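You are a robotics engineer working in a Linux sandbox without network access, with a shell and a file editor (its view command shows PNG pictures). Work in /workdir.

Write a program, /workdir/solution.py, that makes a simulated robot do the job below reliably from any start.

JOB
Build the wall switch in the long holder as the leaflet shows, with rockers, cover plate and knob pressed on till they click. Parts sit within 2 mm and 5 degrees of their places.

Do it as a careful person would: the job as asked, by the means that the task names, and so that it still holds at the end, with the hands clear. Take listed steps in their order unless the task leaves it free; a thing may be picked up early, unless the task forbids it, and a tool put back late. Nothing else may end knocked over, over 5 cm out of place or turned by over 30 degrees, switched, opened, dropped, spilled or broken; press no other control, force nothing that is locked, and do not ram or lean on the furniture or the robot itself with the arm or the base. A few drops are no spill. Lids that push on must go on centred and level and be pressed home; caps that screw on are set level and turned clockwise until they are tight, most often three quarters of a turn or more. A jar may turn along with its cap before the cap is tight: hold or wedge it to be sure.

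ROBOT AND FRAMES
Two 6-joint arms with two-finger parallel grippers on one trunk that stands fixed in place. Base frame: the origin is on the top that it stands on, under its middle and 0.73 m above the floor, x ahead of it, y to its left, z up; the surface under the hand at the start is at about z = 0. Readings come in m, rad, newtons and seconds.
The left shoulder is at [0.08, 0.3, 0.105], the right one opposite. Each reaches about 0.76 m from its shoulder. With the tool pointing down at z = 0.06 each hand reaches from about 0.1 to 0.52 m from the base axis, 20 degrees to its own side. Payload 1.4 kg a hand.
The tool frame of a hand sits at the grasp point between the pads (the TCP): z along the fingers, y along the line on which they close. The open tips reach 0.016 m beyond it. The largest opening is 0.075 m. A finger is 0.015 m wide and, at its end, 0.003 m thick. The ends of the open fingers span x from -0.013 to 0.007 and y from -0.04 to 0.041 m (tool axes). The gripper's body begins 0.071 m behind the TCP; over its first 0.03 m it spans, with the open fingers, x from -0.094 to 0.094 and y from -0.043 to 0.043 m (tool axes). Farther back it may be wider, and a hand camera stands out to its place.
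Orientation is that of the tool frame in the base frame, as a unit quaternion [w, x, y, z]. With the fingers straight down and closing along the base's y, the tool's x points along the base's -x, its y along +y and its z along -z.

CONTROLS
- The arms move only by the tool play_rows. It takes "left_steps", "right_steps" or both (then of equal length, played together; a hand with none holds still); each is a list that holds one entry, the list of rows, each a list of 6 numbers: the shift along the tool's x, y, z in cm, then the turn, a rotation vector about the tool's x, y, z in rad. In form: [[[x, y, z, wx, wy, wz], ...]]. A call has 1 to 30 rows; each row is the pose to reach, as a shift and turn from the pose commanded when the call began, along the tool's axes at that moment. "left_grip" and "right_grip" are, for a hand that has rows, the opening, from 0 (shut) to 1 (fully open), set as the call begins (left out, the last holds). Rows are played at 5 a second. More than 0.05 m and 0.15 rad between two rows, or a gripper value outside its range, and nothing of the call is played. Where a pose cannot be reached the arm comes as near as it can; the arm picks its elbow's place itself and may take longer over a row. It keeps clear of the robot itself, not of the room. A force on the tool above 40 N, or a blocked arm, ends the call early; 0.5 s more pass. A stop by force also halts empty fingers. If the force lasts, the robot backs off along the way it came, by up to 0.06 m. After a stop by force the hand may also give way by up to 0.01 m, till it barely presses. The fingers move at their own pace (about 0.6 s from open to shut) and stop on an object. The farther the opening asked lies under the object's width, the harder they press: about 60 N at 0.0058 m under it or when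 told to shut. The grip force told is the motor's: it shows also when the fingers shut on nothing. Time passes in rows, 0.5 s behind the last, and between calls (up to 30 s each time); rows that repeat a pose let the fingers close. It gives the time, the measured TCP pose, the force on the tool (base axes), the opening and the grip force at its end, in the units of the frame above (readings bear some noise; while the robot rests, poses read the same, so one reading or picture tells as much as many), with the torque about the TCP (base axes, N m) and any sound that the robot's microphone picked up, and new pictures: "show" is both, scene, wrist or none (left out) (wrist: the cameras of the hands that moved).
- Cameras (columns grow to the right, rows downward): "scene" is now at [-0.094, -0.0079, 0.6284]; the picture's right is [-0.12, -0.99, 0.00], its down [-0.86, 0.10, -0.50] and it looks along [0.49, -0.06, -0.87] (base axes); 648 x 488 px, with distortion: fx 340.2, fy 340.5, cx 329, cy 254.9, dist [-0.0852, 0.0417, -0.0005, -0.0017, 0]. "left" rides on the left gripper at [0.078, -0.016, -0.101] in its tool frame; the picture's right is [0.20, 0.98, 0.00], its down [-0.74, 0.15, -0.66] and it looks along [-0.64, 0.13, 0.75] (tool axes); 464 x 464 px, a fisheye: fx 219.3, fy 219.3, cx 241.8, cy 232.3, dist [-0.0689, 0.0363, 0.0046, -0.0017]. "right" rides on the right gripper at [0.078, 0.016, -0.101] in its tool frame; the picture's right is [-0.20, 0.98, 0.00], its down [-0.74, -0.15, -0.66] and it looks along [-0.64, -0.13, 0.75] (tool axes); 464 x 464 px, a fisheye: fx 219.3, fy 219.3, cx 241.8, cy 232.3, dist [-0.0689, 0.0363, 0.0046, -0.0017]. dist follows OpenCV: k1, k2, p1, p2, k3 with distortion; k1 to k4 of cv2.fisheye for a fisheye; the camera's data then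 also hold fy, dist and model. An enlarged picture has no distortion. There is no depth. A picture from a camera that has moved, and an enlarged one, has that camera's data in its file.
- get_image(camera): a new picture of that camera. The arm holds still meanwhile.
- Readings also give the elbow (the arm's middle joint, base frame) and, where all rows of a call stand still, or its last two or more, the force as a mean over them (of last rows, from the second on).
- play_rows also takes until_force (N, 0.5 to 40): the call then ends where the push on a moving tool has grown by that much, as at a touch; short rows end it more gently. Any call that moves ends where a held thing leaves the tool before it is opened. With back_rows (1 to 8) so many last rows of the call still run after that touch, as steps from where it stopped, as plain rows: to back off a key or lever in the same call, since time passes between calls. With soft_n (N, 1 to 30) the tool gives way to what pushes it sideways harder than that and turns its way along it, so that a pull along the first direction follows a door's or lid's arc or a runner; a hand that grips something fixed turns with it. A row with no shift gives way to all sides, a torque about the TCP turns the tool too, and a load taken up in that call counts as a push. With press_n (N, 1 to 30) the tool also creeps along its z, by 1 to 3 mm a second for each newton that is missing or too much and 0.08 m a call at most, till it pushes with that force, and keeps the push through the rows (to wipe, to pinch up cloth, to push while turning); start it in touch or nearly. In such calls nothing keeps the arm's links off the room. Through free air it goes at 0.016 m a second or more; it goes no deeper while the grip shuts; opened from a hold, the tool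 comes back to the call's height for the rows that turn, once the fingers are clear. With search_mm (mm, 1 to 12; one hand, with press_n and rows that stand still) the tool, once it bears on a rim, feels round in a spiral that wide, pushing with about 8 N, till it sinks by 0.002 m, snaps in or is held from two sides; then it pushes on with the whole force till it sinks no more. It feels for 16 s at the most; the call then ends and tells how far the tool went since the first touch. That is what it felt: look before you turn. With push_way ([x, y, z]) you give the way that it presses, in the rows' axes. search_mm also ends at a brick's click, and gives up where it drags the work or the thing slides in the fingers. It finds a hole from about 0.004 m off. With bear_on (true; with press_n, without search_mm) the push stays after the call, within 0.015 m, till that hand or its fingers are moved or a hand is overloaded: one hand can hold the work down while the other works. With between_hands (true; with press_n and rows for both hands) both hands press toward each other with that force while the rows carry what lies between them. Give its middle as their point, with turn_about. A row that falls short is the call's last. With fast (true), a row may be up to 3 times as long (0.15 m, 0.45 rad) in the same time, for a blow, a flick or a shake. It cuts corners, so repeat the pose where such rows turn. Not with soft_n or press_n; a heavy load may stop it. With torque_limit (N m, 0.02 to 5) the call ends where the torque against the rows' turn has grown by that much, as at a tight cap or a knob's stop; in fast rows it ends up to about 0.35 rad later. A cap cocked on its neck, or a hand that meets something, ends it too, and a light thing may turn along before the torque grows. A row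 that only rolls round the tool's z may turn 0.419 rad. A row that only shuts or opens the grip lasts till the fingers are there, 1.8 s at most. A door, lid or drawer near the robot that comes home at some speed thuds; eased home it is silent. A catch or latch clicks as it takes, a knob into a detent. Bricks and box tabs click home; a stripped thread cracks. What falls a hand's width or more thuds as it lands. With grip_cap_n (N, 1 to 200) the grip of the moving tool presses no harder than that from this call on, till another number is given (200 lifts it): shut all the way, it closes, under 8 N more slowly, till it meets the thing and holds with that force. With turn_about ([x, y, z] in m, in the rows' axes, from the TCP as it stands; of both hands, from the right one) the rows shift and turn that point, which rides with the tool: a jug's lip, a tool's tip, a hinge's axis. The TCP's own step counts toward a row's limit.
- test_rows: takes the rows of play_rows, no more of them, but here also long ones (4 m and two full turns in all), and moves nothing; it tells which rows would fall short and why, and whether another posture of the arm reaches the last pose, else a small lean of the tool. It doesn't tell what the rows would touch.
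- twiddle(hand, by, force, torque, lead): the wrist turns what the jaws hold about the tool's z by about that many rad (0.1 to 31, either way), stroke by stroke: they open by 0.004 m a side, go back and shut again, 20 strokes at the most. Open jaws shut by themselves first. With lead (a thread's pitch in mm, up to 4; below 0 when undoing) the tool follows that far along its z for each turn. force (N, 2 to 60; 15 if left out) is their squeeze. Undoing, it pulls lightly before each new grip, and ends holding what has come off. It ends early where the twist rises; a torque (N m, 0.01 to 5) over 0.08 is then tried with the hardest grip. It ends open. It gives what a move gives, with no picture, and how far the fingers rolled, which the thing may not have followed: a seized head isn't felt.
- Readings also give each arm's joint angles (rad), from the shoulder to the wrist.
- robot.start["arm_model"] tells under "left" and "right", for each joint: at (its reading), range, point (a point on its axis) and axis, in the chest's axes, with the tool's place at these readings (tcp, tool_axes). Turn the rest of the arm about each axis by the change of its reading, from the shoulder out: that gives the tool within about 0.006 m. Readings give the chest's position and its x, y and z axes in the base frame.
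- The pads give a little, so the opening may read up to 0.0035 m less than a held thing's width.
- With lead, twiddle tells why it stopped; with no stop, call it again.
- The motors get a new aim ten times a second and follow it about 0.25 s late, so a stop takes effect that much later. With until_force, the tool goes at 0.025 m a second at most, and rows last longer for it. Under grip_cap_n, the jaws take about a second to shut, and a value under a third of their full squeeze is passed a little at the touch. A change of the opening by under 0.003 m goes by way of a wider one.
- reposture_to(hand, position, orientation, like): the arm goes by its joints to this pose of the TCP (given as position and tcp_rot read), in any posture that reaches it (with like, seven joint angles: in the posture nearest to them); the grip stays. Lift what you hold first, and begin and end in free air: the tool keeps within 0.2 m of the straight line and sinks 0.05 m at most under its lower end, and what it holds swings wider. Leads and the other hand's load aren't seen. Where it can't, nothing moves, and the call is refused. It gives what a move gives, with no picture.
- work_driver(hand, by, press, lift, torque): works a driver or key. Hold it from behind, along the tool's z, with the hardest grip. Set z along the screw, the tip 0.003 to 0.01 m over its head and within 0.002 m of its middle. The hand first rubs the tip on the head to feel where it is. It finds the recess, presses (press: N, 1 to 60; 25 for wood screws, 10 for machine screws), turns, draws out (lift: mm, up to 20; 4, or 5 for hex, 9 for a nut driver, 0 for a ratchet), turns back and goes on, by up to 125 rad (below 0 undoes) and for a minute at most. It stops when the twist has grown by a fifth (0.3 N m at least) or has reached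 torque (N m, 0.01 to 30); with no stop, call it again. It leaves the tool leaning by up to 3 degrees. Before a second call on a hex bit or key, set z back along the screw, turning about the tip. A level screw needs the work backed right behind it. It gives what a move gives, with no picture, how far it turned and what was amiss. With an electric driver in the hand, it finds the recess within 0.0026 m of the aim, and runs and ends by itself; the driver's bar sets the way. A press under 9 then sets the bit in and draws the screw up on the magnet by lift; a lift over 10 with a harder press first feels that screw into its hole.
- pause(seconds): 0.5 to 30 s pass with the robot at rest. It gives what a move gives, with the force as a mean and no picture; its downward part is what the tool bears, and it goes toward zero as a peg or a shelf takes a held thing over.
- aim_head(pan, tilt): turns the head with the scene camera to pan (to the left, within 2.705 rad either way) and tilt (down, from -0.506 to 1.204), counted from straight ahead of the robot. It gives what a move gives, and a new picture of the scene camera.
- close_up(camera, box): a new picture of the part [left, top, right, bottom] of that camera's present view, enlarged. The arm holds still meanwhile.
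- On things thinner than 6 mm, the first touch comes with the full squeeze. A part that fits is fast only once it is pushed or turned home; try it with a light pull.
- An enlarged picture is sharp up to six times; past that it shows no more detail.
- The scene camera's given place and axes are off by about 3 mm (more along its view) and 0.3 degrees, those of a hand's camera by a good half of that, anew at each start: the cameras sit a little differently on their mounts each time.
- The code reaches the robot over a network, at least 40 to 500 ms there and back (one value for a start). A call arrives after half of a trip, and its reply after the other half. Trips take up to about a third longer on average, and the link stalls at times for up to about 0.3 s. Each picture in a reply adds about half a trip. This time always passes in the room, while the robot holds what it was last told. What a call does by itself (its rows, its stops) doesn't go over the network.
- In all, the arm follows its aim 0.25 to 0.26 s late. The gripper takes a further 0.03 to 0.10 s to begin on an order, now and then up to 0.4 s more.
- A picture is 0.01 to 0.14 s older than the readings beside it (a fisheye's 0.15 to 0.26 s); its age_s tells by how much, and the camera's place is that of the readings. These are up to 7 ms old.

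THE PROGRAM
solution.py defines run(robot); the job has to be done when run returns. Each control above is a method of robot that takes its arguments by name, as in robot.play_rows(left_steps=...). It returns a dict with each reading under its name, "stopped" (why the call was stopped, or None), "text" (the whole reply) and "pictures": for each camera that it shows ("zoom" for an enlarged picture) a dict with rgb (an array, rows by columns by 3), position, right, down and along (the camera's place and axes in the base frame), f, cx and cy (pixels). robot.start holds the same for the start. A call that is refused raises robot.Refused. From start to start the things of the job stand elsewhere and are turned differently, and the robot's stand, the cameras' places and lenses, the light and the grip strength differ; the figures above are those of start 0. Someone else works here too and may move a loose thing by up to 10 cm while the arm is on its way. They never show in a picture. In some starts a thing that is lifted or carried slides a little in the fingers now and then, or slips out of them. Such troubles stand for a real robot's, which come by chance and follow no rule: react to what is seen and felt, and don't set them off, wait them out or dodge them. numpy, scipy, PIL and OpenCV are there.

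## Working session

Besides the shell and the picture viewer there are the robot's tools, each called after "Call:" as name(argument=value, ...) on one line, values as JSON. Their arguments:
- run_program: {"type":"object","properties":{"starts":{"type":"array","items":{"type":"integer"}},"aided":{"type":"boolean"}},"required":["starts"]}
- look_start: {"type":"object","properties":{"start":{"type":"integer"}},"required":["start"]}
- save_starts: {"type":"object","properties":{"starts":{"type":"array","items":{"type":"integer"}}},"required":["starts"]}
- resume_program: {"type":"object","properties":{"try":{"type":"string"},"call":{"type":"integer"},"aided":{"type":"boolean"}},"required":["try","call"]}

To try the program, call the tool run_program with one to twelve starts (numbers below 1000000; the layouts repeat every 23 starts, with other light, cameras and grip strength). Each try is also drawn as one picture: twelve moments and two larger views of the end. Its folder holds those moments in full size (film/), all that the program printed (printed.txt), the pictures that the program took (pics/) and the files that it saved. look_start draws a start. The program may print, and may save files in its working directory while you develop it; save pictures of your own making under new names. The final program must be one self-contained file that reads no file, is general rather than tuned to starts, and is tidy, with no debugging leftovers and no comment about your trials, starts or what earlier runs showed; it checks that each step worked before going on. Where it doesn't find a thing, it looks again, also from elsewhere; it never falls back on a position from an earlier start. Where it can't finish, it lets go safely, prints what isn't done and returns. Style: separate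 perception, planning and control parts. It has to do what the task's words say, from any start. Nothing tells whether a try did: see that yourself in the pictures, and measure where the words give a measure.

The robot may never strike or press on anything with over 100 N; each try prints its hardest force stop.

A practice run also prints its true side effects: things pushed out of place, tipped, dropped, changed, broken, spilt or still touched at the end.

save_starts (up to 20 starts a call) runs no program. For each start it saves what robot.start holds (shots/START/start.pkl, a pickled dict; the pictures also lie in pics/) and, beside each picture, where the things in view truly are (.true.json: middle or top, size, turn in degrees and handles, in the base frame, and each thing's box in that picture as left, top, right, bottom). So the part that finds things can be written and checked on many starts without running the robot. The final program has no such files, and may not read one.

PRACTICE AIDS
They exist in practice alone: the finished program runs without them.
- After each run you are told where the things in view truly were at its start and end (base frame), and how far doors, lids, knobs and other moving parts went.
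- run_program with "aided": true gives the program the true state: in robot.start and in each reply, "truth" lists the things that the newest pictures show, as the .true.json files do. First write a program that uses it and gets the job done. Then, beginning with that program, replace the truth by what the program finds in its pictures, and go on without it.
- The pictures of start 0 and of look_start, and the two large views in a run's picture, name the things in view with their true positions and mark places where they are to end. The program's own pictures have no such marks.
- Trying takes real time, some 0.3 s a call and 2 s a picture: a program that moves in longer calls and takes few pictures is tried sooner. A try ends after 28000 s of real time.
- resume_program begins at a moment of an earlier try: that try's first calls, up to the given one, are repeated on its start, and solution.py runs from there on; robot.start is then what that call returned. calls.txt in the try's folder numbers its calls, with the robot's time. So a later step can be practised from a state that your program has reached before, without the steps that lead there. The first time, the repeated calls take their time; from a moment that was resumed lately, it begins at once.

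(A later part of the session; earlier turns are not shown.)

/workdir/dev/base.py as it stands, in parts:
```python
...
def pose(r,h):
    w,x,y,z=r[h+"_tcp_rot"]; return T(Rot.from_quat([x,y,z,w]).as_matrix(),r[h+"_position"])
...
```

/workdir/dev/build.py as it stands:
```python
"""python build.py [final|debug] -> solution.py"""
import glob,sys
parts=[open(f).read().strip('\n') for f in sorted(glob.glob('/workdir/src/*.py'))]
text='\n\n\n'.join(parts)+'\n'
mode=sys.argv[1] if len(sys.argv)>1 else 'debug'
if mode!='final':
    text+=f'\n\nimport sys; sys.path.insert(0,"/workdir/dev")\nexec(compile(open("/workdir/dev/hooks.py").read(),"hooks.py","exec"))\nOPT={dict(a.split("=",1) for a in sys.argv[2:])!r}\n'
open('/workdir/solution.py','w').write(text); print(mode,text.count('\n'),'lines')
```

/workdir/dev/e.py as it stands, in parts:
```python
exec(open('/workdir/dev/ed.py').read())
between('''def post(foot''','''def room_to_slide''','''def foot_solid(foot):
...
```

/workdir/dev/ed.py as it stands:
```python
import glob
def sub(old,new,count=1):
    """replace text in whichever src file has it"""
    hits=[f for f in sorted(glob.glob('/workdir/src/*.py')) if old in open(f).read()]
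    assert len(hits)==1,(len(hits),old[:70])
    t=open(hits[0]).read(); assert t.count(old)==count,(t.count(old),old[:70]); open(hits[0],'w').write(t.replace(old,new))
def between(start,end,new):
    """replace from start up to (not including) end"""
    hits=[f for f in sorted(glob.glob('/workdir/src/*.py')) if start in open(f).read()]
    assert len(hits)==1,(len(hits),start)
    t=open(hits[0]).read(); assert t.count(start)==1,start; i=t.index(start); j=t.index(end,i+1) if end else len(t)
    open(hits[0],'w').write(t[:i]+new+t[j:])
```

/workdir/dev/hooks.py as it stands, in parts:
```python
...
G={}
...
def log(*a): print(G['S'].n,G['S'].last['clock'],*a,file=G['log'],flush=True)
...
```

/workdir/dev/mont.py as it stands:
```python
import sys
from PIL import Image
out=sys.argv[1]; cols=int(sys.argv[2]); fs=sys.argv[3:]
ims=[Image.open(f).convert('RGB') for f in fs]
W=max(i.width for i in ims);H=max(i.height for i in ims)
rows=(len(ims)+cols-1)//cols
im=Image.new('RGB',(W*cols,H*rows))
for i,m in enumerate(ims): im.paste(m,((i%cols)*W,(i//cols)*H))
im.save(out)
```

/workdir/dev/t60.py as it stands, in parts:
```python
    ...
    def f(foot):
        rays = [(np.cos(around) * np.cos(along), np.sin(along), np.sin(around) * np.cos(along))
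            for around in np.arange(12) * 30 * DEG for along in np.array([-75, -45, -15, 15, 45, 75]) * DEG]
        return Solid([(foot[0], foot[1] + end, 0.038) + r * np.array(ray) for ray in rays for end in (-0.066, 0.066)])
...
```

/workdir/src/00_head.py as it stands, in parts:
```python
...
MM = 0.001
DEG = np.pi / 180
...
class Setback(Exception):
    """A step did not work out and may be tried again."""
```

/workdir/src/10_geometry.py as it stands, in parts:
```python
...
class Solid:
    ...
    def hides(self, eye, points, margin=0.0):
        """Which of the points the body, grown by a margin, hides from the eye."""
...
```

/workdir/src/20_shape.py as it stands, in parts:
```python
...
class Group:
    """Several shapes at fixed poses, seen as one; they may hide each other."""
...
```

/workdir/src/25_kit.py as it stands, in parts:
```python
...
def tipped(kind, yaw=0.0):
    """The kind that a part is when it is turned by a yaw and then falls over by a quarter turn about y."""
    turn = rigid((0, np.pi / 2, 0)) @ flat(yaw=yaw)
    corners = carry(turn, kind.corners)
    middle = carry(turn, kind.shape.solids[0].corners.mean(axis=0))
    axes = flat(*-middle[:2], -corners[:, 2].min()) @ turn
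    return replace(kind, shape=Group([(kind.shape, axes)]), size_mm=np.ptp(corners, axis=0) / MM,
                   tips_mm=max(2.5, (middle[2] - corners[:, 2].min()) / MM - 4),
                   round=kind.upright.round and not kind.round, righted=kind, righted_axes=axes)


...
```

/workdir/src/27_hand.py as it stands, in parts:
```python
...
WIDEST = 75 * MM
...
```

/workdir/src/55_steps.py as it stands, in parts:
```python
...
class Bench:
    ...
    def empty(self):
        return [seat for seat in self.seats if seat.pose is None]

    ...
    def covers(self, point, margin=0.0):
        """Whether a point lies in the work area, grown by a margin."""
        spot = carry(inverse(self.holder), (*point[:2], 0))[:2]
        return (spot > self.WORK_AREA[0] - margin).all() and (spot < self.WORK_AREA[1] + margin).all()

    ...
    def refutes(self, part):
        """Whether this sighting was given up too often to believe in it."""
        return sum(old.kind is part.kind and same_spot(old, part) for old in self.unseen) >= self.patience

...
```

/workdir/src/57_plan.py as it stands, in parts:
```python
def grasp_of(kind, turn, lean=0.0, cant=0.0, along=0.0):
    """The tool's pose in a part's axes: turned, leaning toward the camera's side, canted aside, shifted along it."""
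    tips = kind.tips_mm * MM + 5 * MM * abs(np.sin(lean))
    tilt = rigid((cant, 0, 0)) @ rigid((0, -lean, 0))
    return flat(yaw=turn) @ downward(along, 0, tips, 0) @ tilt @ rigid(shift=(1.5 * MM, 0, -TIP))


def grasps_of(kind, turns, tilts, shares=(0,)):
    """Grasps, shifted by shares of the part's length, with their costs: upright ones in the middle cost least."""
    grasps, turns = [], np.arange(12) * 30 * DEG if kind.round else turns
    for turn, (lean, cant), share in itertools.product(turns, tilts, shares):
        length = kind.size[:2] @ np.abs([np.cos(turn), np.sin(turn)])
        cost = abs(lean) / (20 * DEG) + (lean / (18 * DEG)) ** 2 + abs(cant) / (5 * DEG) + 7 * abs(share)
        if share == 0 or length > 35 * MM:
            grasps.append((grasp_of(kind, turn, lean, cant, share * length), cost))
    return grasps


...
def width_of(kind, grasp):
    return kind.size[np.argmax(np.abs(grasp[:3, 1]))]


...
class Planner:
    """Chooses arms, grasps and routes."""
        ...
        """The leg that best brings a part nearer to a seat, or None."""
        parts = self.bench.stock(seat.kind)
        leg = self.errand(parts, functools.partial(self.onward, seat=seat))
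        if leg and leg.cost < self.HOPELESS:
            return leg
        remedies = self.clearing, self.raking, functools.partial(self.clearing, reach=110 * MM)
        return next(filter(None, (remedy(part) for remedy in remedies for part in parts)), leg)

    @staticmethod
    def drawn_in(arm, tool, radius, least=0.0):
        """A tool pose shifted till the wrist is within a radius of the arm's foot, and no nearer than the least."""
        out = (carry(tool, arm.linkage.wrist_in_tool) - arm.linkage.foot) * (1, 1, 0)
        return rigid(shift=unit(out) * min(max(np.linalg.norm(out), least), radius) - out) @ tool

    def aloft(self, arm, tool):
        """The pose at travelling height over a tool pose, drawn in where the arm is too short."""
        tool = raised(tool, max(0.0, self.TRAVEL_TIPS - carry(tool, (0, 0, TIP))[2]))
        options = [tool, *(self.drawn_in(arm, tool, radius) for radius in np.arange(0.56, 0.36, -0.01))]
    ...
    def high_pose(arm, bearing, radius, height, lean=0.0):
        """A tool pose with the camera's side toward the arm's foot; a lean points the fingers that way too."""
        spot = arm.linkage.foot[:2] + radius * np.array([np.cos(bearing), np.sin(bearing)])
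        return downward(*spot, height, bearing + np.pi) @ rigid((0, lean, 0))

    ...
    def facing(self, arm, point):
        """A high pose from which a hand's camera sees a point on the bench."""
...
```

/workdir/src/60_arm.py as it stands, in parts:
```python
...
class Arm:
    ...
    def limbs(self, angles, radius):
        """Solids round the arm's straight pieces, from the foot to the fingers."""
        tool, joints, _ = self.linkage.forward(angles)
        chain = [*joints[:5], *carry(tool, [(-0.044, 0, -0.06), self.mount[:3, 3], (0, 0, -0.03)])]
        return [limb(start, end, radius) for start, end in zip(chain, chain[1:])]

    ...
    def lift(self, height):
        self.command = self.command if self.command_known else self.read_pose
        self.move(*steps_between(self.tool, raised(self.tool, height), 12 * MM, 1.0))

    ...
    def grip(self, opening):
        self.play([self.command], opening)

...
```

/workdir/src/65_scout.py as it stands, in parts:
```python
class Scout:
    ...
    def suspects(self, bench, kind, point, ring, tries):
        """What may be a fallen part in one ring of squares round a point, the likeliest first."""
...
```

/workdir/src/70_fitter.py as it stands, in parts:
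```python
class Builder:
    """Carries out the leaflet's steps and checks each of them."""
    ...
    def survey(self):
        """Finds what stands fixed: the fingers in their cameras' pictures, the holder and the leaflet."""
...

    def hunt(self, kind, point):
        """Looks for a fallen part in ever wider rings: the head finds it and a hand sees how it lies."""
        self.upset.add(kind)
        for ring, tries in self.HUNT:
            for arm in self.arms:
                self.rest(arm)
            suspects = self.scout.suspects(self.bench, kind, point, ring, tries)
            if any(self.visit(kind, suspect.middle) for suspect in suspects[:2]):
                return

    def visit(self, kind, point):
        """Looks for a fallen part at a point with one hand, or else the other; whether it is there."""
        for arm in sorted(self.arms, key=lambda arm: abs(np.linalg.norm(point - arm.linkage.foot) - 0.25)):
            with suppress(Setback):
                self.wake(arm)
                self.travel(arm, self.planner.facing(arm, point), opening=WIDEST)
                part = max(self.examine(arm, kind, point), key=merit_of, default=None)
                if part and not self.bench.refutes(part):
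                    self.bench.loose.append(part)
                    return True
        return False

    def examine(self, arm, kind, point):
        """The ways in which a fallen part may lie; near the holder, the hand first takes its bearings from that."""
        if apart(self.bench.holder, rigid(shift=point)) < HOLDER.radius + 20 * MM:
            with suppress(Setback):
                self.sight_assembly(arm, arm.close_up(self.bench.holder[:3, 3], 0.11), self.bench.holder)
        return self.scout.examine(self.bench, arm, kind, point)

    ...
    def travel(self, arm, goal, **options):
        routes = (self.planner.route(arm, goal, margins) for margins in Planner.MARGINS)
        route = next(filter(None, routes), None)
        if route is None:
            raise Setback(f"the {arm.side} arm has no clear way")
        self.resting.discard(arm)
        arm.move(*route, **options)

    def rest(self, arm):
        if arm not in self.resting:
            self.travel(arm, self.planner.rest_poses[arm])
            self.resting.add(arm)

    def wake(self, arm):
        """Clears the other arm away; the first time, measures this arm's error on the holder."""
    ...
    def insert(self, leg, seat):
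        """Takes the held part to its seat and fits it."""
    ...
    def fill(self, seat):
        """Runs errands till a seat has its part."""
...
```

```bash
cd /workdir && cp -r src snap/s14; for s in 173 172 171 176 169; do echo "=== $s"; grep -v "   find" runs/042_start$s/log.txt | grep -B7 -A7 -m1 "left the tool; the.*\[\|not in the fingers" | cut -c1-210; done; grep play_rows runs/042_start173/calls.log | sed -n 8,16p | cut -c1-260
```

```text
=== 173
78 141.9   set down []
78 141.9 LEG right frame 197,-358 1.00 turn 0 lean -0 cant 0 open 70 cost 0.0 0.1s
80 145.6   locate [0.91] miss [ 3.   0.9 82.9  0.1  0.6 -0.4] moved [-1.8 -0.8  0.1] jump [ 0.8 -0.  -3.5 -0.5 -0.5 -0. ]
82 148.7   locate [0.89] miss [ 0.2 -0.1 26.7 -0.3  0.3  0.2] moved [-0.8 -0.5 -0.1] jump [-0.   0.3 -0.4 -0.3 -0.2 -0.1]
84 151.3   locate [0.87] miss [ 0.1 -0.3  0.  -0.5  0.1  0.1] moved [-0.6 -0.6  0.1] jump [-0.7  0.1 -0.6 -0.1 -0.3 -0. ]
86 154.4   got 53.3 hold [-0.6 -0.   0.1  0.  -0.1 -0. ] err [ 0.9  4.5 -1.2 -2.1  0.1 -2.5]
87 159.2    # stopped in row 22 (right hand): the held thing left the tool; the commanded pose is now the measured one stopped in row 22 (right hand): the held thing left the tool; the commanded pose is now the
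88 160.4 !! SETBACK in bring : the right arm was stopped: stopped in row 22 (right hand): the held thing left the tool; the commanded pose is now the measured one []
92 169.1    tumbled head frame 274,-275 z8 t11 0.81 merit 357 9s rival 182
93 169.1    tumbled head frame 270,-270 z9 t11 0.64 merit 193 9s rival 0
94 169.1    tumbled head frame 269,-269 z10 t12 0.66 merit 249 9s rival 0
95 169.1    tumbled head frame 275,-277 z6 t11 0.99 merit 747 9s rival 140
96 169.1    tumbled head frame 276,-277 z6 t11 0.99 merit 888 9s rival 0
97 169.1    tumbled head frame 269,-270 z10 t12 0.66 merit 284 9s rival 0
98 169.1    tumbled head frame 276,-277 z6 t11 0.99 merit 747 9s rival 0
=== 172
24 16.0 LEG right frame 181,147 0.98 turn 180 lean 8 cant 0 open 70 cost 0.6 0.2s
26 37.0 wake right err [-1.8  2.3  0.5  1.   1.2 -0.7] [0.95]
28 42.9   locate [0.97] miss [-0.9 -0.8 71.8 -1.   0.2 -0.2] moved [ 0.3  0.1 -0.2] jump [-0.3  0.1  4.   0.6 -0.2 -0.1]
30 46.2   locate [0.97] miss [ 0.9 -0.8 27.8 -0.2 -0.  -0. ] moved [0.  0.4 0. ] jump [-0.5 -0.6  0.5  0.2 -0.2 -0. ]
32 49.0   locate [0.97] miss [ 0.5 -0.6 -0.3 -0.  -0.2  0.2] moved [-0.   0.1  0. ] jump [-0.4 -0.1 -0.   0.  -0.1  0. ]
34 52.6   got 53.3 hold [-1.3  0.  -0.1 -0.   0.3 -0. ] err [ 0.3  0.9  6.2  2.1  0.2 -0.8]
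35 55.1    # stopped in row 9 (right hand): the held thing left the tool; the commanded pose is now the measured one stopped in row 9 (right hand): the held thing left the tool; the commanded pose is now the me
36 56.6 !! SETBACK in bring : the right arm was stopped: stopped in row 9 (right hand): the held thing left the tool; the commanded pose is now the measured one []
41 67.9    tumbled head frame 268,44 0.99 merit 953 10s rival 0
42 67.9    tumbled head frame 268,44 0.99 merit 961 10s rival 0
43 67.9    tumbled head frame 257,42 z18 t10 0.65 merit 251 9s rival 0
44 67.9    tumbled head frame 268,44 0.99 merit 956 11s rival 0
45 67.9    tumbled head frame 268,44 0.99 merit 955 9s rival 0
46 67.9    tumbled head frame 268,44 0.99 merit 953 9s rival 218
47 67.9    tumbled head frame 268,44 1.00 merit 958 9s rival 0
=== 171
116 175.4   PUSH switch body True
119 178.8   CONFIRM switch body [0.97, 0.97] [-0.   0.1  0.7 -0.3 -0.   0.4] 
119 178.8 == 5 dimmer module
119 178.8 LEG right module 72,-439 0.90 turn 4 lean -11 cant 20 open 56 cost 9.3 RELAY [220.   0. 150.] 3.9s
122 193.5   locate [0.93] miss [-1.6 -0.5 71.1 -0.3  0.6  0.2] moved [-1.  -0.   0.3] jump [-1.5 -0.6  2.5 -0.2 -0.9 -0.6]
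124 196.3   locate [0.91] miss [-0.9 -0.  36.5  0.  -0.  -0.2] moved [ 0.1  0.1 -0.1] jump [-0.8 -0.2  0.5 -0.1 -0.3 -0.2]
126 198.7   locate [0.95] miss [-1.2 -0.5 -1.   0.2 -0.3  0.3] moved [ 1.2  0.1 -0.3] jump [-0.2 -0.1  0.4  0.   0.2  0.1]
128 201.3 !! SETBACK in fetch : the dimmer module is not in the fingers []
204 206.1    tumbled head module/side -66,414,-1 z7 t41 0.72 merit 31 5s rival 29
205 206.1    tumbled head module 74,435 z6 t36 0.69 merit 44 7s rival 42
212 566.8 wake left err [ 1.4  4.2  3.4 -0.3  2.1  3.3] [0.92]
217 582.1    tumbled hand None None 4s None
217 582.1    tumbled hand None None 4s None
225 609.2    tumbled hand None None 3s None
225 609.2    tumbled hand None None 3s None
=== 176
215 396.3 == 7 contact slider
215 396.3 LEG left slider 169,-70 0.80 turn 0 lean -0 cant 0 open 44 cost 0.0 0.3s
220 407.6 !! SETBACK in locate : the contact slider is not where it was seen [0.08]
220 407.6 LEG left slider 250,52 0.74 turn 0 lean -0 cant 0 open 44 cost 0.0 0.2s
222 412.4   locate [0.94] miss [-0.9 -2.9 76.3 -0.6 -0.5 -0.8] moved [1.5 1.  0.5] jump [ 0.4  1.6  2.2 -0.4  0.4  0.1]
224 416.0   locate [0.97] miss [ 0.4 -1.2 24.4 -0.2 -0.3  0. ] moved [0.7 0.8 0.2] jump [ 0.5  0.5  0.9 -0.1  0.2  0. ]
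226 418.7   locate [0.94] miss [-0.9 -0.4 -0.   0.1 -0.3  0.2] moved [ 0.8  0.3 -0.4] jump [ 0.5  0.3  0.7 -0.2  0.2 -0.1]
228 421.9 !! SETBACK in fetch : the contact slider is not in the fingers []
233 429.8    tumbled head slider 245,45 0.69 merit 25 7s rival 0
236 429.8    tumbled head slider 249,46 0.82 merit 85 8s rival 58
242 505.2    tumbled hand slider 249,51 0.90 merit 165 9s rival 90
242 505.2    tumbled hand slider 249,51 0.93 merit 171 9s rival 81
242 505.2 HUNTED ['slider 249,51 0.93'] truth []
242 505.2 LEG left slider 249,51 0.93 turn 0 lean -0 cant 0 open 44 cost 0.0 0.2s
244 527.1    tumbled hand slider 249,51 0.96 merit 163 9s rival 98
=== 169
215 345.0   PUSH contact slider True
218 347.9   CONFIRM contact slider [0.96, 0.95] [-0.   0.   0.2 -0.1  0.8 -0. ] 
218 347.9 == 9 red rocker
218 347.9 LEG left red 364,23 0.84 turn -0 lean 8 cant 0 open 56 cost 0.6 0.1s
222 363.5   locate [0.98] miss [-1.1  2.2 82.3  0.3  0.   0.6] moved [ 0.5 -0.6 -0.1] jump [-2.2 -0.9 -2.   0.  -0.5  0.1]
224 366.7   locate [0.98] miss [ 0.  -0.5 31.6 -0.4  0.2  0.1] moved [-0.  -0.3 -0.1] jump [-0.4  0.1 -0.2 -0.1 -0.1 -0. ]
226 369.0   locate [0.92] miss [-1.3 -0.3  0.4  0.1 -0.1 -0.1] moved [0.4 0.6 0. ] jump [ 0.1 -0.2 -0.1  0.2  0.1 -0. ]
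228 372.0 !! SETBACK in fetch : the red rocker is not in the fingers []
233 379.3    tumbled head red 363,17 1.00 merit 136 6s rival 36
236 379.3    tumbled head red 363,17 0.98 merit 155 8s rival 43
242 422.4    tumbled hand red 363,19 0.98 merit 171 9s rival 0
242 422.4    tumbled hand red 363,19 0.98 merit 171 7s rival 0
242 422.4 HUNTED ['red 363,19 0.98'] truth []
242 422.4 LEG right red 363,19 0.98 turn 0 lean -0 cant 0 open 56 cost 0.4 0.1s
246 454.3    tumbled hand red 364,20 0.98 merit 161 9s rival 39
45 54.2 play_rows {'right_steps': '11x[13.51, -15.61, 0.43, 0.0, 0.01, 0.88]'} ([0.0915, -0.4955, 0.1509], [0.4, -1.4, 0.7], 0.0749, [-1.403, -0.113, 0.0, 1.831, 1.422, 1.592, 0.04]) []
46 60.3 play_rows {'left_steps': '26x[18.17, -28.32, 15.41, 0.18, 0.51, 1.17]', 'left_grip': 1.0} ([0.2006, -0.0648, 0.1105], [-0.8, 3.1, -1.4], 0.075, [1.201, 0.667, 0.0, 0.99, 1.475, 1.566, 0.003]) []
48 63.0 play_rows {'left_steps': '9x[12.98, 8.51, -4.51, -0.01, -0.01, -0.3]', 'left_grip': 1.0} ([0.2338, 0.087, 0.1553], [1.2, -1.7, 0.8], 0.075, [0.892, 0.171, 0.0, 1.517, 1.438, 1.578, -0.005]) []
55 69.4 play_rows {'left_steps': '19x[7.4, 14.7, -14.48, -0.11, -0.51, -0.85]'} ([0.2989, 0.2397, 0.3002], [-2.0, 0.8, -1.3], 0.075, [0.199, -0.178, 0.0, 1.276, 1.522, 1.546, 0.175]) []
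56 73.4 play_rows {'right_steps': '17x[20.75, 25.9, -0.65, -0.0, -0.03, -1.58]', 'right_grip': 1.0} ([0.3213, -0.2546, 0.1519], [-0.7, -0.9, -0.6], 0.0749, [0.175, 0.145, 0.0, 1.564, 1.433, 1.583, 0.037]) []
60 99.4 play_rows {'right_steps': '26x[30.94, 13.51, -5.36, 0.07, -0.55, -2.82]', 'right_grip': 0.93} ([-0.0026, -0.1621, 0.2028], [1.3, -0.5, -1.8], 0.0701, [2.505, -0.494, 0.0, 1.927, 1.527, 1.892, -0.531]) []
61 103.7 play_rows {'right_steps': '19x[-2.38, 8.92, 7.43, -0.29, 0.11, -0.53]', 'right_grip': 0.93} ([-0.0333, -0.2137, 0.1027], [-0.3, -1.9, 0.2], 0.0701, [2.824, -0.316, 0.0, 2.239, 1.386, 1.728, -0.663]) []
63 107.0 play_rows {'right_steps': '12x[-1.15, -0.36, 4.58, 0.02, -0.0, -0.01]'} ([-0.0357, -0.2102, 0.0555], [-1.2, 0.1, 0.7], 0.0701, [2.824, -0.278, 0.0, 2.402, 1.166, 1.742, -0.674]) []
65 109.6 play_rows {'right_steps': '9x[-0.59, 0.01, 2.51, -0.0, 0.0, -0.0]'} ([-0.037, -0.2091, 0.0297], [-2.6, 0.1, -0.2], 0.0701, [2.82, -0.225, 0.0, 2.475, 1.042, 1.742, -0.679]) []
```

```bash
cd /workdir && grep -v "   find" runs/042_start171/log.txt | awk '$1>=128 && $1<=300' | cut -c1-210 | head -40; python dev/mont.py dev/m.png 3 runs/042_start171/dbg/126.jpg runs/042_start171/dbg/13{3,5,6,7,9}.jpg
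```

```text
128 201.3 !! SETBACK in fetch : the dimmer module is not in the fingers []
204 206.1    tumbled head module/side -66,414,-1 z7 t41 0.72 merit 31 5s rival 29
205 206.1    tumbled head module 74,435 z6 t36 0.69 merit 44 7s rival 42
212 566.8 wake left err [ 1.4  4.2  3.4 -0.3  2.1  3.3] [0.92]
217 582.1    tumbled hand None None 4s None
217 582.1    tumbled hand None None 4s None
225 609.2    tumbled hand None None 3s None
225 609.2    tumbled hand None None 3s None
225 609.2 HUNTED [] truth []
225 609.2 LEG None 0.0s
241 625.4 HEAD SCAN 8 ['plate 226,183 0.95', 'whi 549,-415 0.97', 'red 314,-401 0.94', 'knob 408,-385 0.97', 'slider 105,-164 0.90', 'whi 276,-279 0.86', 'slider 352,10 0.87', 'slider 230,-228 0.87'] missing ['
243 636.9 SEARCHED 9 missing []
243 636.9 LEG right module 84,-423 0.97 turn -90 lean -12 cant 0 open 38 cost 8.9 RELAY [220.   0.  30.] 5.2s
245 647.5    tumbled hand module 85,-421 0.97 merit 136 10s rival 98
245 647.5    tumbled hand module 86,-422 0.93 merit 139 10s rival 98
246 647.5   locate [0.84] miss [ 2.1  2.6 73.1 -0.2  0.6 -0. ] moved [-3.1 -1.5  0.4] jump [-1.2  0.8  1.  -0.9  0.  -0.5]
248 670.4   locate [0.78] miss [-0.9  1.6 38.3  0.3  0.7  0.4] moved [-0.7 -0.3 -0.1] jump [-0.2  1.   0.5 -0.6  0.1 -0.3]
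250 672.9   locate [0.95] miss [-1.8 -1.1  0.8 -0.6  0.  -0.4] moved [ 1.4 -0.5  0.1] jump [ 0.4  0.5  0.  -0.   0.2  0.1]
252 675.2   got 21.0 hold [-0.   1.1 -0.4  0.6 -0.   0. ] err [-0.4  0.6  1.9 -1.   0.3 -2. ]
255 686.7   bring [0.84] hold [-0.1  1.1 -0.5  0.7  0.   0.2]
260 694.7   set down []
260 694.7 LEG right module 221,-1 1.00 turn 180 lean -0 cant 0 open 56 cost 0.0 0.2s
263 702.3    tumbled hand module 220,0 0.98 merit 163 10s rival 126
263 702.3    tumbled hand module 220,0 0.98 merit 163 10s rival 126
264 702.3   locate [0.98] miss [ 1.8 -2.1 75.1 -0.5  0.5 -0.2] moved [-1.8  0.8 -0.3] jump [ 0.5 -1.6  0.3  0.2  0.3  0. ]
266 724.8   locate [0.98] miss [-0.7 -0.7 38.4 -0.   0.1  0.3] moved [-0.9 -0.1 -0.1] jump [ 1.  -0.3  0.3  0.   0.4  0. ]
268 727.3   locate [0.97] miss [ 0.1  0.8  2.2 -0.3  0.4 -0.1] moved [-0.7  0.  -0.1] jump [ 1.  -0.4 -0.5  0.   0.3  0. ]
270 729.6   locate [0.97] miss [-0.  -0.1  0.1 -0.   0.   0. ] moved [-0.4 -0.2 -0. ] jump [ 0.5 -0.1 -0.5  0.   0.1  0. ]
272 732.5   got 39.0 hold [-0.4  0.   0.5 -0.  -0.2 -0. ] err [ 3.1  1.1  1.3 -0.   0.9 -1.6]
274 736.4   bring [0.97] hold [ 0.4  0.2  1.7 -0.1 -0.2  0. ]
276 739.0   watch insert [0.99, 0.95] miss [ 0.2  2.3 34.4  1.  -0.  -0.1] hold [ 0.5  0.2  1.7 -0.1 -0.2  0. ] jump [-0.6 -0.3 -1.5  0.5  0.1  0. ] Fz -0.9
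278 741.8   watch line_up [0.97, 0.96] miss [-0.8 -0.1 11.2  0.1  0.3  0.2] hold [ 0.5  0.1  1.8 -0.1 -0.2  0. ] jump [-0.2  0.1 -0.   0.1 -0.1 -0.1] Fz 0.1
280 744.6   watch line_up [0.98, 0.96] miss [ 0.1  0.9 12.5 -0.  -0.1  0.3] hold [ 0.5  0.2  1.7 -0.1 -0.2  0. ] jump [ 0.  -0.1  0.2  0.1 -0.   0. ] Fz 0.0
282 747.4   watch line_up [0.98, 0.96] miss [ 0.   0.1 13.1  0.3 -0.3 -0.2] hold [ 0.5  0.1  1.7 -0.1 -0.2  0. ] jump [-0.1  0.  -0.1  0.  -0.   0.1] Fz 1.4
284 751.0   watch push_home [0.96, 0.95] miss [ 0.1  0.1  0.1  0.3 -0.1 -0.1] hold [ 0.5  0.2  1.7 -0.1 -0.2  0. ] jump [ 0.3 -0.3 -0.3  0.1 -0.2  0. ] Fz 5.1
284 751.0   PUSH dimmer module True
287 754.6   CONFIRM dimmer module [0.96, 0.95] [ 0.   0.1  0.2  0.3  0.8 -0.1] 
287 754.6 == 6 contact slider
287 754.6 LEG right slider 230,-228 0.87 turn 180 lean -0 cant 0 open 44 cost 0.0 0.3s
289 758.8   locate [0.97] miss [-1.1 -1.1 81.8 -0.1  0.2 -0.2] moved [-1.7 -0.3 -0. ] jump [ 0.3 -0.  -0.4  0.   0.2 -0. ]
```

View /workdir/dev/m.png

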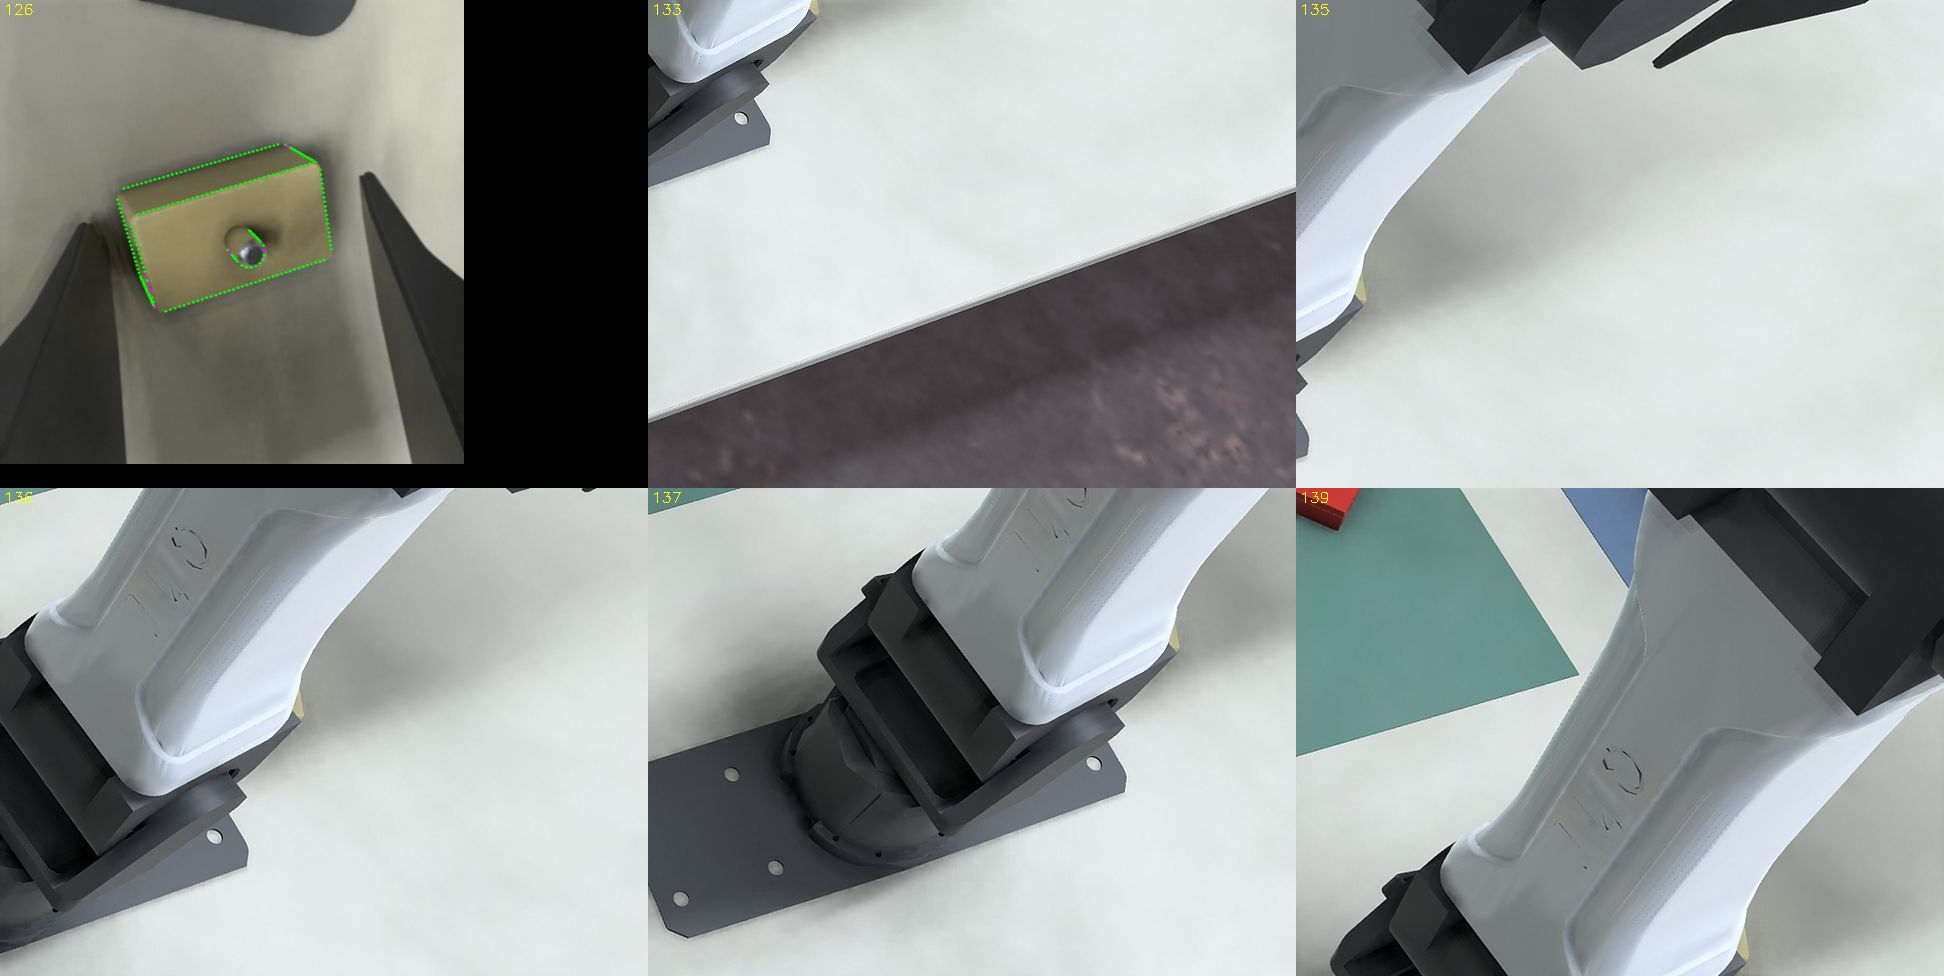

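```bash
cd /workdir && for f in runs/0{23,25,26,27,28,29,30,31,32,33,34,35,36,37,38,42}_*/log.txt; do awk -v f=$f '/ LEG /{leg=$0; want=($0 !~ /cant -?0 / && $0 !~ /None/); got=""} want && / got /{got=$4} want && (/ bring /||/SETBACK/){split(leg,a,"LEG"); sub(/RELAY.*/,"",a[2]); n=index($0,"SETBACK")?index($0,"SETBACK"):index($0,"bring"); print substr(f,6,12), a[2], "|", got, substr($0,n,80); want=0}' $f; done 2>/dev/null | grep -v "not where\|no room"| sed 's/np.float64//'
```

```text
023_start58/  right body 598,-206 0.98 turn 86 lean 11 cant 20 open 38 cost 9.3  | 22.3 bring [0.51, 0.52, 0.51] hold [  4.6   1.4  -0.7   0.5 -19.6   0.1]
023_start65/  right body 560,-104 1.00 turn -177 lean 22 cant -7 open 56 cost 7.5  | 40.0 bring [0.93] hold [ 0.1  0.1  1.3 -1.7  0.5 -0.9]
023_start66/  right red 150,-213 0.96 turn 179 lean -12 cant -7 open 56 cost 5.9  | 39.6 bring [0.91] hold [ 0.1 -0.4 -0.  -5.7  2.6 -1.4]
023_start67/  right slider 131,-348 0.75 turn 98 lean -21 cant 20 open 29 cost 13.2  | 12.1 bring [0.91] hold [  3.3  -1.2  -1.   -5.2 -19.5   0.1]
023_start68/  right body 533,-70 0.96 turn 86 lean 11 cant 20 open 38 cost 10.4  | 21.8 bring [0.56, 0.56, 0.56] hold [  4.1  -0.8   0.7   0.2 -19.6   0. ]
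023_start71/  right module 536,-176 0.94 turn 0 lean -0 cant 7 open 56 cost 4.9  | 39.6 bring [0.79, 0.79, 0.78] hold [-0.4 -0.7 -0.6 -3.5 -0.5  1.5]
023_start71/  right slider 171,-278 0.78 turn 0 lean -0 cant -7 open 44 cost 6.6  | 27.1 bring [0.96] hold [ 1.2  0.3  1.4  4.2  0.2 -1.9]
025_start85/  right body 144,217 0.98 turn 93 lean -12 cant 13 open 38 cost 8.1  | 21.2 bring [0.77] hold [  3.   -1.2  -0.6  -0.4 -12.3   0.5]
025_start88/  right body 564,-103 0.99 turn -177 lean 22 cant -7 open 56 cost 7.7  | 39.4 bring [0.68, 0.68, 0.68] hold [-2.7 -0.2  0.  -2.6  1.2 -0.9]
025_start89/  right red 151,-209 0.97 turn 179 lean -12 cant -7 open 56 cost 5.9  | 39.4 bring [0.9] hold [-1.6 -0.4 -0.4 -6.1  0.8 -2. ]
025_start90/  right slider 132,-352 0.82 turn 94 lean -11 cant 20 open 29 cost 12.0  | 11.9 bring [0.81] hold [  2.1  -0.2  -0.5  -0.1 -19.7   0.3]
025_start91/  right body 525,-73 0.94 turn 87 lean 12 cant 13 open 38 cost 9.5  | 21.1 bring [0.71, 0.71, 0.71] hold [  2.8  -1.4  -0.4  -0.  -11.1   0.3]
025_start94/  right module 548,-183 0.95 turn 0 lean -0 cant 7 open 56 cost 4.9  | 39.6 bring [0.91] hold [-0.5 -0.7 -0.  -3.8  0.3  1.3]
025_start94/  right slider 171,-282 0.84 turn -3 lean -12 cant -13 open 44 cost 7.5  | 27.5 bring [0.62, 0.64, 0.65] hold [ 0.9  1.2  1.2 10.9 -3.9 -2.5]
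026_start100  right frame 54,-99 0.69 turn 180 lean -0 cant 7 open 63 cost 14.9  |  SETBACK in grab : the fingers did not get round the switch frame []
026_start102  right module 70,-438 0.89 turn -90 lean -0 cant -20 open 38 cost 8.8  | 22.3 bring [(0.3), np.float64(0.3), np.float64(0.3)] hold [  3.6   0.4   1.
026_start104  right body 605,-209 0.97 turn 86 lean 11 cant 20 open 38 cost 9.8  | 21.9 bring [(0.63), np.float64(0.63), np.float64(0.63)] hold [  4.6  -0.8  
026_start93/  left frame 172,231 0.99 turn 1 lean -12 cant 7 open 70 cost 5.9  | 53.5 bring [(0.88)] hold [ 0.4 -0.2 -0.7 -2.7  0.2 -0.1]
026_start96/  right body 33,-171 0.98 turn 86 lean -11 cant -20 open 31 cost 12.2  | 21.7 bring [(0.52), np.float64(0.52), np.float64(0.52)] hold [-4.1 -0.7  0.
027_start92/  right body 134,-416 0.84 turn 93 lean -12 cant 13 open 38 cost 8.1  | 21.4 bring [0.77, 0.77, 0.77] hold [  3.2   0.7   0.1   0.1 -11.9   0.6]
030_start92/  right body 107,-392 0.93 turn 4 lean -32 cant 7 open 56 cost 13.8  | 39.8 bring [0.97] hold [ 1.3 -1.8  0.7 -6.8 -0.3  0.3]
033_start100  right frame 54,-99 0.69 turn 180 lean -0 cant 7 open 63 cost 14.9  |  SETBACK in grab : the fingers did not get round the switch frame []
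034_start108  left body 141,218 0.98 turn 93 lean -12 cant 13 open 38 cost 7.2  | 21.6 bring [0.77, 0.77, 0.77] hold [  2.7   0.4   0.6  -0.  -12.2  -0. ]
034_start111  right body 564,-101 0.99 turn -177 lean 22 cant -7 open 56 cost 7.9  | 40.0 SETBACK in bring : the right arm was stopped: stopped in row 11 (right hand): th
034_start111  right body 144,284 0.99 turn -86 lean -32 cant 7 open 38 cost 11.9  |  SETBACK in reconsider : the switch body lies otherwise than it seemed []
034_start111  right body 147,290 z6 t3 1.00 turn -86 lean -32 cant 7 open 38 cost 12.4  |  SETBACK in reconsider : the switch body lies otherwise than it seemed []
034_start111  right body 148,291 z6 t4 1.00 turn -86 lean -32 cant 7 open 38 cost 11.5  |  SETBACK in fetch : the switch body is not in the fingers []
034_start111  left body 151,284 1.00 turn 82 lean -21 cant -20 open 38 cost 13.2  | 21.1 bring [0.83] hold [-4.7  0.1 -0.6  0.3 18.5 -0.6]
034_start113  right slider 130,-346 0.76 turn 98 lean -21 cant 20 open 29 cost 14.1  | 12.2 bring [0.84] hold [  3.   -0.7  -0.1  -0.2 -19.9   0.4]
034_start114  right body 526,-74 0.96 turn 87 lean 12 cant 13 open 31 cost 9.8  | 21.7 bring [0.7, 0.71, 0.71] hold [  2.6  -0.1  -0.4  -0.8 -10.5   0.3]
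034_start125  right module 72,-438 0.78 turn 4 lean -11 cant 20 open 56 cost 9.1  | 40.6 bring [0.26, 0.32, 0.33] hold [ -1.7  -3.5   2.4 -19.6  -0.2   0. ]
035_start115  right body 146,-263 0.99 turn 0 lean -0 cant -13 open 56 cost 8.1  | 40.6 bring [0.4, 0.4, 0.4] hold [ 0.2  2.5  0.4 12.9  0.2  0. ]
035_start117  right body 501,-558 0.99 turn 0 lean -0 cant -7 open 56 cost 5.1  | 39.3 bring [0.89] hold [-0.4  0.4 -0.8  3.4 -0.4 -2.1]
035_start117  right module 545,-179 0.97 turn 0 lean -0 cant 7 open 56 cost 4.9  | 39.3 bring [0.75, 0.75, 0.76] hold [-0.2 -0.6  0.  -4.  -1.2  1.7]
035_start117  right slider 171,-277 0.87 turn 0 lean -0 cant -7 open 44 cost 6.6  | 26.9 bring [0.9] hold [-0.2  0.5  0.2  4.3 -0.1 -2.1]
035_start127  right body 601,-205 0.99 turn 86 lean 11 cant 20 open 38 cost 9.5  | 21.4 bring [0.5, 0.5, 0.5] hold [  4.4   0.3  -0.2   0.2 -19.6   0. ]
035_start142  right body 31,-169 0.99 turn -87 lean -12 cant 13 open 31 cost 10.9  | 22.2 bring [0.66, 0.66, 0.66] hold [-3.1 -0.5  1.   0.1 12.   0.2]
036_start134  right body 561,-101 0.99 turn -177 lean 22 cant -7 open 56 cost 7.6  | 39.9 bring [0.43, 0.43, 0.4] hold [-2.7 -1.9 -2.3 -7.   0.2 -0. ]
036_start135  right red 149,-212 0.89 turn 179 lean -12 cant -7 open 56 cost 5.9  | 39.5 bring [0.92] hold [ 0.1 -0.4  0.3 -5.1  2.1 -1.5]
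036_start137  right body 526,-70 0.95 turn 87 lean 12 cant 13 open 38 cost 8.3  | 21.9 bring [0.54, 0.55, 0.55] hold [  3.1   1.1  -1.5   0.2 -12.9   0. ]
036_start138  right body 153,-252 1.00 turn 0 lean -0 cant -13 open 56 cost 6.5  | 40.6 bring [0.41, 0.41, 0.41] hold [ 0.2  2.6 -0.2 12.9 -0.1 -0. ]
037_start136  right slider 136,-349 0.80 turn -86 lean 11 cant -20 open 29 cost 12.7  | 12.6 bring [0.57, 0.58, 0.58] hold [  2.2   0.6   0.4  -0.1 -19.6  -0. ]
038_start140  right module 548,-181 0.96 turn 0 lean -0 cant 7 open 56 cost 4.9  | 39.4 bring [0.82] hold [-0.5 -0.4 -0.3 -3.7 -1.5  1.5]
038_start140  right slider 172,-281 0.83 turn 180 lean -0 cant 7 open 44 cost 7.3  | 27.1 bring [0.9] hold [0.3 0.3 1.  5.  2.4 1.6]
038_start148  right module 72,-439 0.80 turn 4 lean -11 cant 20 open 56 cost 8.5  |  SETBACK in fetch : the right arm was stopped: stopped in row 3 (right hand): the
038_start150  right frame 11,-193 0.96 turn -1 lean 12 cant 7 open 63 cost 12.0  | 53.9 bring [0.47] hold [-10.3  -3.8 -24.7  -5.5  28.   -2.3]
038_start150  right body 602,-207 1.00 turn 86 lean 11 cant 20 open 38 cost 9.4  | 21.1 bring [0.89] hold [  3.9  -0.7  -0.2  -0.1 -17.7  -0.2]
042_start165  right body 34,-170 0.98 turn -86 lean -11 cant 20 open 31 cost 12.1  | 21.5 bring [0.64, 0.64, 0.64] hold [-4.6  1.  -0.6  0.3 19.6 -0.1]
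042_start171  right module 72,-439 0.90 turn 4 lean -11 cant 20 open 56 cost 9.3  |  SETBACK in fetch : the dimmer module is not in the fingers []
042_start173  right body 604,-204 0.97 turn 86 lean 11 cant 20 open 38 cost 9.5  | 21.7 bring [0.57, 0.58, 0.57] hold [  4.   -0.3   1.    0.2 -19.6   0. ]
```

```bash
cd /workdir && export OMP_NUM_THREADS=1 OPENBLAS_NUM_THREADS=1 && cat > /tmp/e3.py <<'EOF'
exec(open('/workdir/dev/ed.py').read())
sub('''        if share == 0 or length > 35 * MM:
            grasps.append((grasp_of(kind, turn, lean, cant, share * length), cost))
''','''        grasp = grasp_of(kind, turn, lean, cant, share * length)
        upper_bite = (kind.face_mm - kind.tips_mm) * MM - width_of(kind, grasp) / 2 * abs(np.tan(cant))
        if upper_bite > 2 * MM and (share == 0 or length > 35 * MM):
            grasps.append((grasp, cost))
''')
sub('''    return replace(kind, shape=Group([(kind.shape, axes)]), size_mm=np.ptp(corners, axis=0) / MM,
''','''    size_mm = np.ptp(corners, axis=0) / MM
    return replace(kind, shape=Group([(kind.shape, axes)]), size_mm=size_mm, face_mm=size_mm[2],
''')
sub('''    @staticmethod
    def examine(bench, arm, kind, point):''','''    def blind_spots(self, bench, point):
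        """The spots round a point that the arms hide from the scene camera, the nearest first."""
        steps = sorted(itertools.product(range(-2, 3), repeat=2), key=np.linalg.norm)
        spots = np.insert(point[:2] + 65 * MM * np.array(steps), 2, 10 * MM, axis=1)
        eye = self.rig.lenses["scene"].pose[:3, 3]
        hidden = np.any([solid.hides(eye, spots) for arm in self.arms for solid in arm.limbs(arm.angles, 0.05)], axis=0)
        return [spot for spot in spots[hidden] if bench.covers(spot, 0.03)]

    @staticmethod
    def examine(bench, arm, kind, point):''')
between('''    def hunt(self, kind, point):''','''    def examine(self, arm, kind, point):''','''    def hunt(self, kind, point):
        """Looks for a fallen part in ever wider rings; a hand looks where the head suspects it or cannot see."""
        self.upset.add(kind)
        for ring, tries in self.HUNT:
            for arm in self.arms:
                self.rest(arm)
            spots = [suspect.middle for suspect in self.scout.suspects(self.bench, kind, point, ring, tries)[:2]]
            spots += self.scout.blind_spots(self.bench, point) if ring == 2 else []
            if any(self.visit(kind, spot) for spot in spots):
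                return

    def visit(self, kind, point):
        """Looks for a fallen part at a point with one hand, or else the other; whether it is there."""
        stretch = {arm: abs(np.linalg.norm(point - arm.linkage.foot) - 0.25) for arm in self.arms}
        for arm in sorted(self.arms, key=stretch.get)[:2 if max(stretch.values()) < 0.35 else 1]:
            with suppress(Setback):
                self.wake(arm)
                self.travel(arm, self.planner.facing(arm, point), opening=WIDEST)
                part = max(self.examine(arm, kind, point), key=merit_of, default=None)
                if part and not self.bench.refutes(part):
                    self.bench.loose.append(part)
                    return True
        return False

''')
EOF
python /tmp/e3.py; ls runs/042_start171/state | tr '\n' ' '; cat dev/p_tip.py dev/p_drop.py
```

```text
119.pkl 128.pkl 260.pkl 287.pkl 314.pkl 335.pkl 366.pkl 372.pkl 393.pkl 419.pkl 448.pkl 468.pkl 490.pkl 52.pkl 7.pkl 75.pkl 98.pkl # practice harness: drop each small part tilted, then let the program stand it up again
def _build(b):
    b.survey(); rng=np.random.default_rng(int(abs(b.arms[0].mount[0,3])*1e7))
    for s in b.bench.seats[1:]: s.pose=s.place
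    places={id(s):s.place for s in b.bench.seats[1:]}
    for s in b.bench.seats[1:]: s.pose=None
    Seat.place=property(lambda s:places[id(s)])
    for i in rng.permutation([2,5,6,9,10,13]):
        seat=b.bench.seats[i]; log('== TIP',seat.kind.name)
        try:
            leg=b.planner.next_leg(seat); b.fetch(leg); arm=leg.arm
            spot=b.planner.parking_for(arm); b.bring(arm,spot)
            for k in range(50):
                t=raised(spot@inverse(arm.hold),rng.uniform(.04,.07))@rigid((rng.uniform(-.5,.5),rng.choice([-1,1])*rng.uniform(.5,.9),0))
                if arm.slack(t)>0.05 and b.planner.gaps(arm,t,WIDEST,b.planner.obstacles(arm,also=[b.planner.FLOOR])).min()>0.015: arm.move(t); break
            arm.grip(WIDEST); arm.held=arm.hold=None
            arm.move(raised(spot@leg.grasp,0.08)); b.look_around(arm,seat.kind)
        except Setback as e: log('!! harness',e); continue
        for k in range(5):
            tip=[p for p in b.bench.loose if p.kind.righted and p.kind.upright is seat.kind]
            if not tip: break
            b.bench.stock=lambda kind:tip
            try: b.advance(seat); b.look_around(G['leg'].arm,seat.kind) if 0 else b.scout.scan_from_hand(b.bench,G['leg'].arm,[seat.kind]) if G['leg'].arm.lift(0.04) is None else 0
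            except Setback as e:
                log('!! righting',e)
                for a in b.arms:
                    if a.held:
                        with suppress(Setback): b.let_go(a); b.look_around(a,seat.kind)
            del b.bench.stock
        log('== DONE',[brief(p) for p in b.bench.loose if p.kind.upright is seat.kind])
Builder.build=_build
Builder.search=lambda s,f=Builder.search:None if s.bench.loose else f(s)
def save(b): pass
# practice harness: a normal build in which the fingers are opened mid-carry now and then
def _bring(b,arm,pose,f=Builder.bring):
    if 'rng' not in G:
        G['rng']=r=np.random.default_rng(int(abs(b.arms[0].mount[0,3])*1e7)+int(OPT.get('seed',0)))
        G['drops']={1,r.choice([2,3,4]),5,r.choice([6,7,8]),r.choice([9,10,11]),12,13}; G['drops']={d for d in G['drops'] if r.random()<float(OPT.get('p',.7))}
    i=b.bench.seats.index(b.bench.empty[0])
    if i in G['drops'] and pose[2,3]>0.02:
        G['drops'].discard(i); goal=b.planner.aloft(arm,pose@inverse(arm.hold))
        route=next(filter(None,(b.planner.route(arm,goal,m) for m in Planner.MARGINS))); b.resting.discard(arm)
        d=G['rng'].uniform(0.0,0.13); k=min(range(len(route)-1),key=lambda k:abs(apart(route[k],goal)-d))
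        arm.move(*route[:k],route[k]@rigid(G['rng'].normal(0,.08,3),np.r_[G['rng'].normal(0,.006,2),0])); log('== DROP',arm.held.name,'%.0f'%(1000*apart(route[k],goal)))
        arm.move(*route[k+1:],opening=arm.opening+0.012); arm.grip(0); raise Setback('dropped')
    return f(b,arm,pose)
Builder.bring=_bring
Builder.ATTEMPTS=12
```

```bash
cd /workdir && cat > dev/p_hide.py <<'EOF'
# practice harness: let the first fetched part fall, tilted, where the resting arm hides it
def _bring(b,arm,pose,f=Builder.bring):
    if not G.get('dropped'):
        G['dropped']=1; t=Planner.high_pose(arm,-62*DEG,0.17,0.055,-0.75)
        b.travel(arm,t); log('== DROP',t[:3,3]); arm.grip(WIDEST); arm.lift(0.04); arm.grip(0); raise Setback('dropped')
    return f(b,arm,pose)
Builder.bring=_bring
def _build(s):
    s.survey(); s.fill(s.bench.empty[0])
Builder.build=_build
EOF
python dev/build.py debug state=/workdir/runs/042_start171/state/119.pkl patch=/workdir/dev/p_hide.py
```

```text
debug 2557 lines
```

Call:
resume_program(try="042_start171", call=119)

```text
start 171: the program ran to its end; ended at 266 s after 41 calls; force stops 0; side effects: none; picture: runs/043_start171/film.png
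truly, at the start (base frame, m): switch frame middle [0.179, 0.03, 0.006], turned -127.0 degrees; switch body middle [0.199, -0.174, 0.01], turned -171.0 degrees; contact slider middle [0.231, -0.228, 0.006], turned -10.0 degrees; switch body middle [0.197, -0.078, 0.01], turned 89.0 degrees; contact slider middle [0.105, -0.163, 0.006], turned 115.0 degrees; switch body middle [0.413, -0.198, 0.01], turned 136.0 degrees; contact slider middle [0.356, 0.011, 0.006], turned 144.0 degrees; dimmer module middle [0.072, -0.441, 0.015], turned 113.0 degrees; red rocker middle [0.314, -0.403, 0.006], turned 42.0 degrees; white rocker middle [0.277, -0.28, 0.006], turned 123.0 degrees; white rocker middle [0.55, -0.419, 0.006], turned -170.0 degrees; cover plate middle [0.231, 0.187, 0.004], turned 7.0 degrees; dimmer knob middle [0.408, -0.388, 0.008], turned -114.0 degrees; contact deck middle [0.37, -0.57, 0.008], turned -85.0 degrees; contact deck middle [0.465, -0.57, 0.008], turned -96.0 degrees; wall switch leaflet middle [0.61, -0.07, 0.133], turned -88.0 degrees
truly, at the end (base frame, m): switch frame middle [0.315, -0.105, 0.017], turned -90.0 degrees; switch body middle [0.316, -0.093, 0.024], turned -90.0 degrees; contact slider middle [0.231, -0.228, 0.006], turned -10.0 degrees; switch body middle [0.316, -0.117, 0.024], turned 90.0 degrees; contact slider middle [0.105, -0.163, 0.006], turned 115.0 degrees; switch body middle [0.315, -0.067, 0.024], turned -90.0 degrees; contact slider middle [0.356, 0.011, 0.006], turned 144.0 degrees; dimmer module middle [0.316, -0.142, 0.029], turned 90.0 degrees; red rocker middle [0.314, -0.403, 0.006], turned 42.0 degrees; white rocker middle [0.277, -0.28, 0.006], turned 123.0 degrees; white rocker middle [0.55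, -0.419, 0.006], turned -170.0 degrees; cover plate middle [0.231, 0.187, 0.004], turned 7.0 degrees; dimmer knob middle [0.408, -0.388, 0.008], turned -114.0 degrees; contact deck middle [0.275, -0.57, 0.008], turned -93.0 degrees; rear plate middle [0.275, -0.69, 0.041], turned -86.0 degrees; contact deck middle [0.37, -0.57, 0.008], turned -85.0 degrees
dimmer module: the right arm was stopped: it has no room there
Not fitted: contact slider, contact slider, contact slider, red rocker, white rocker, white rocker, cover plate, dimmer knob
```

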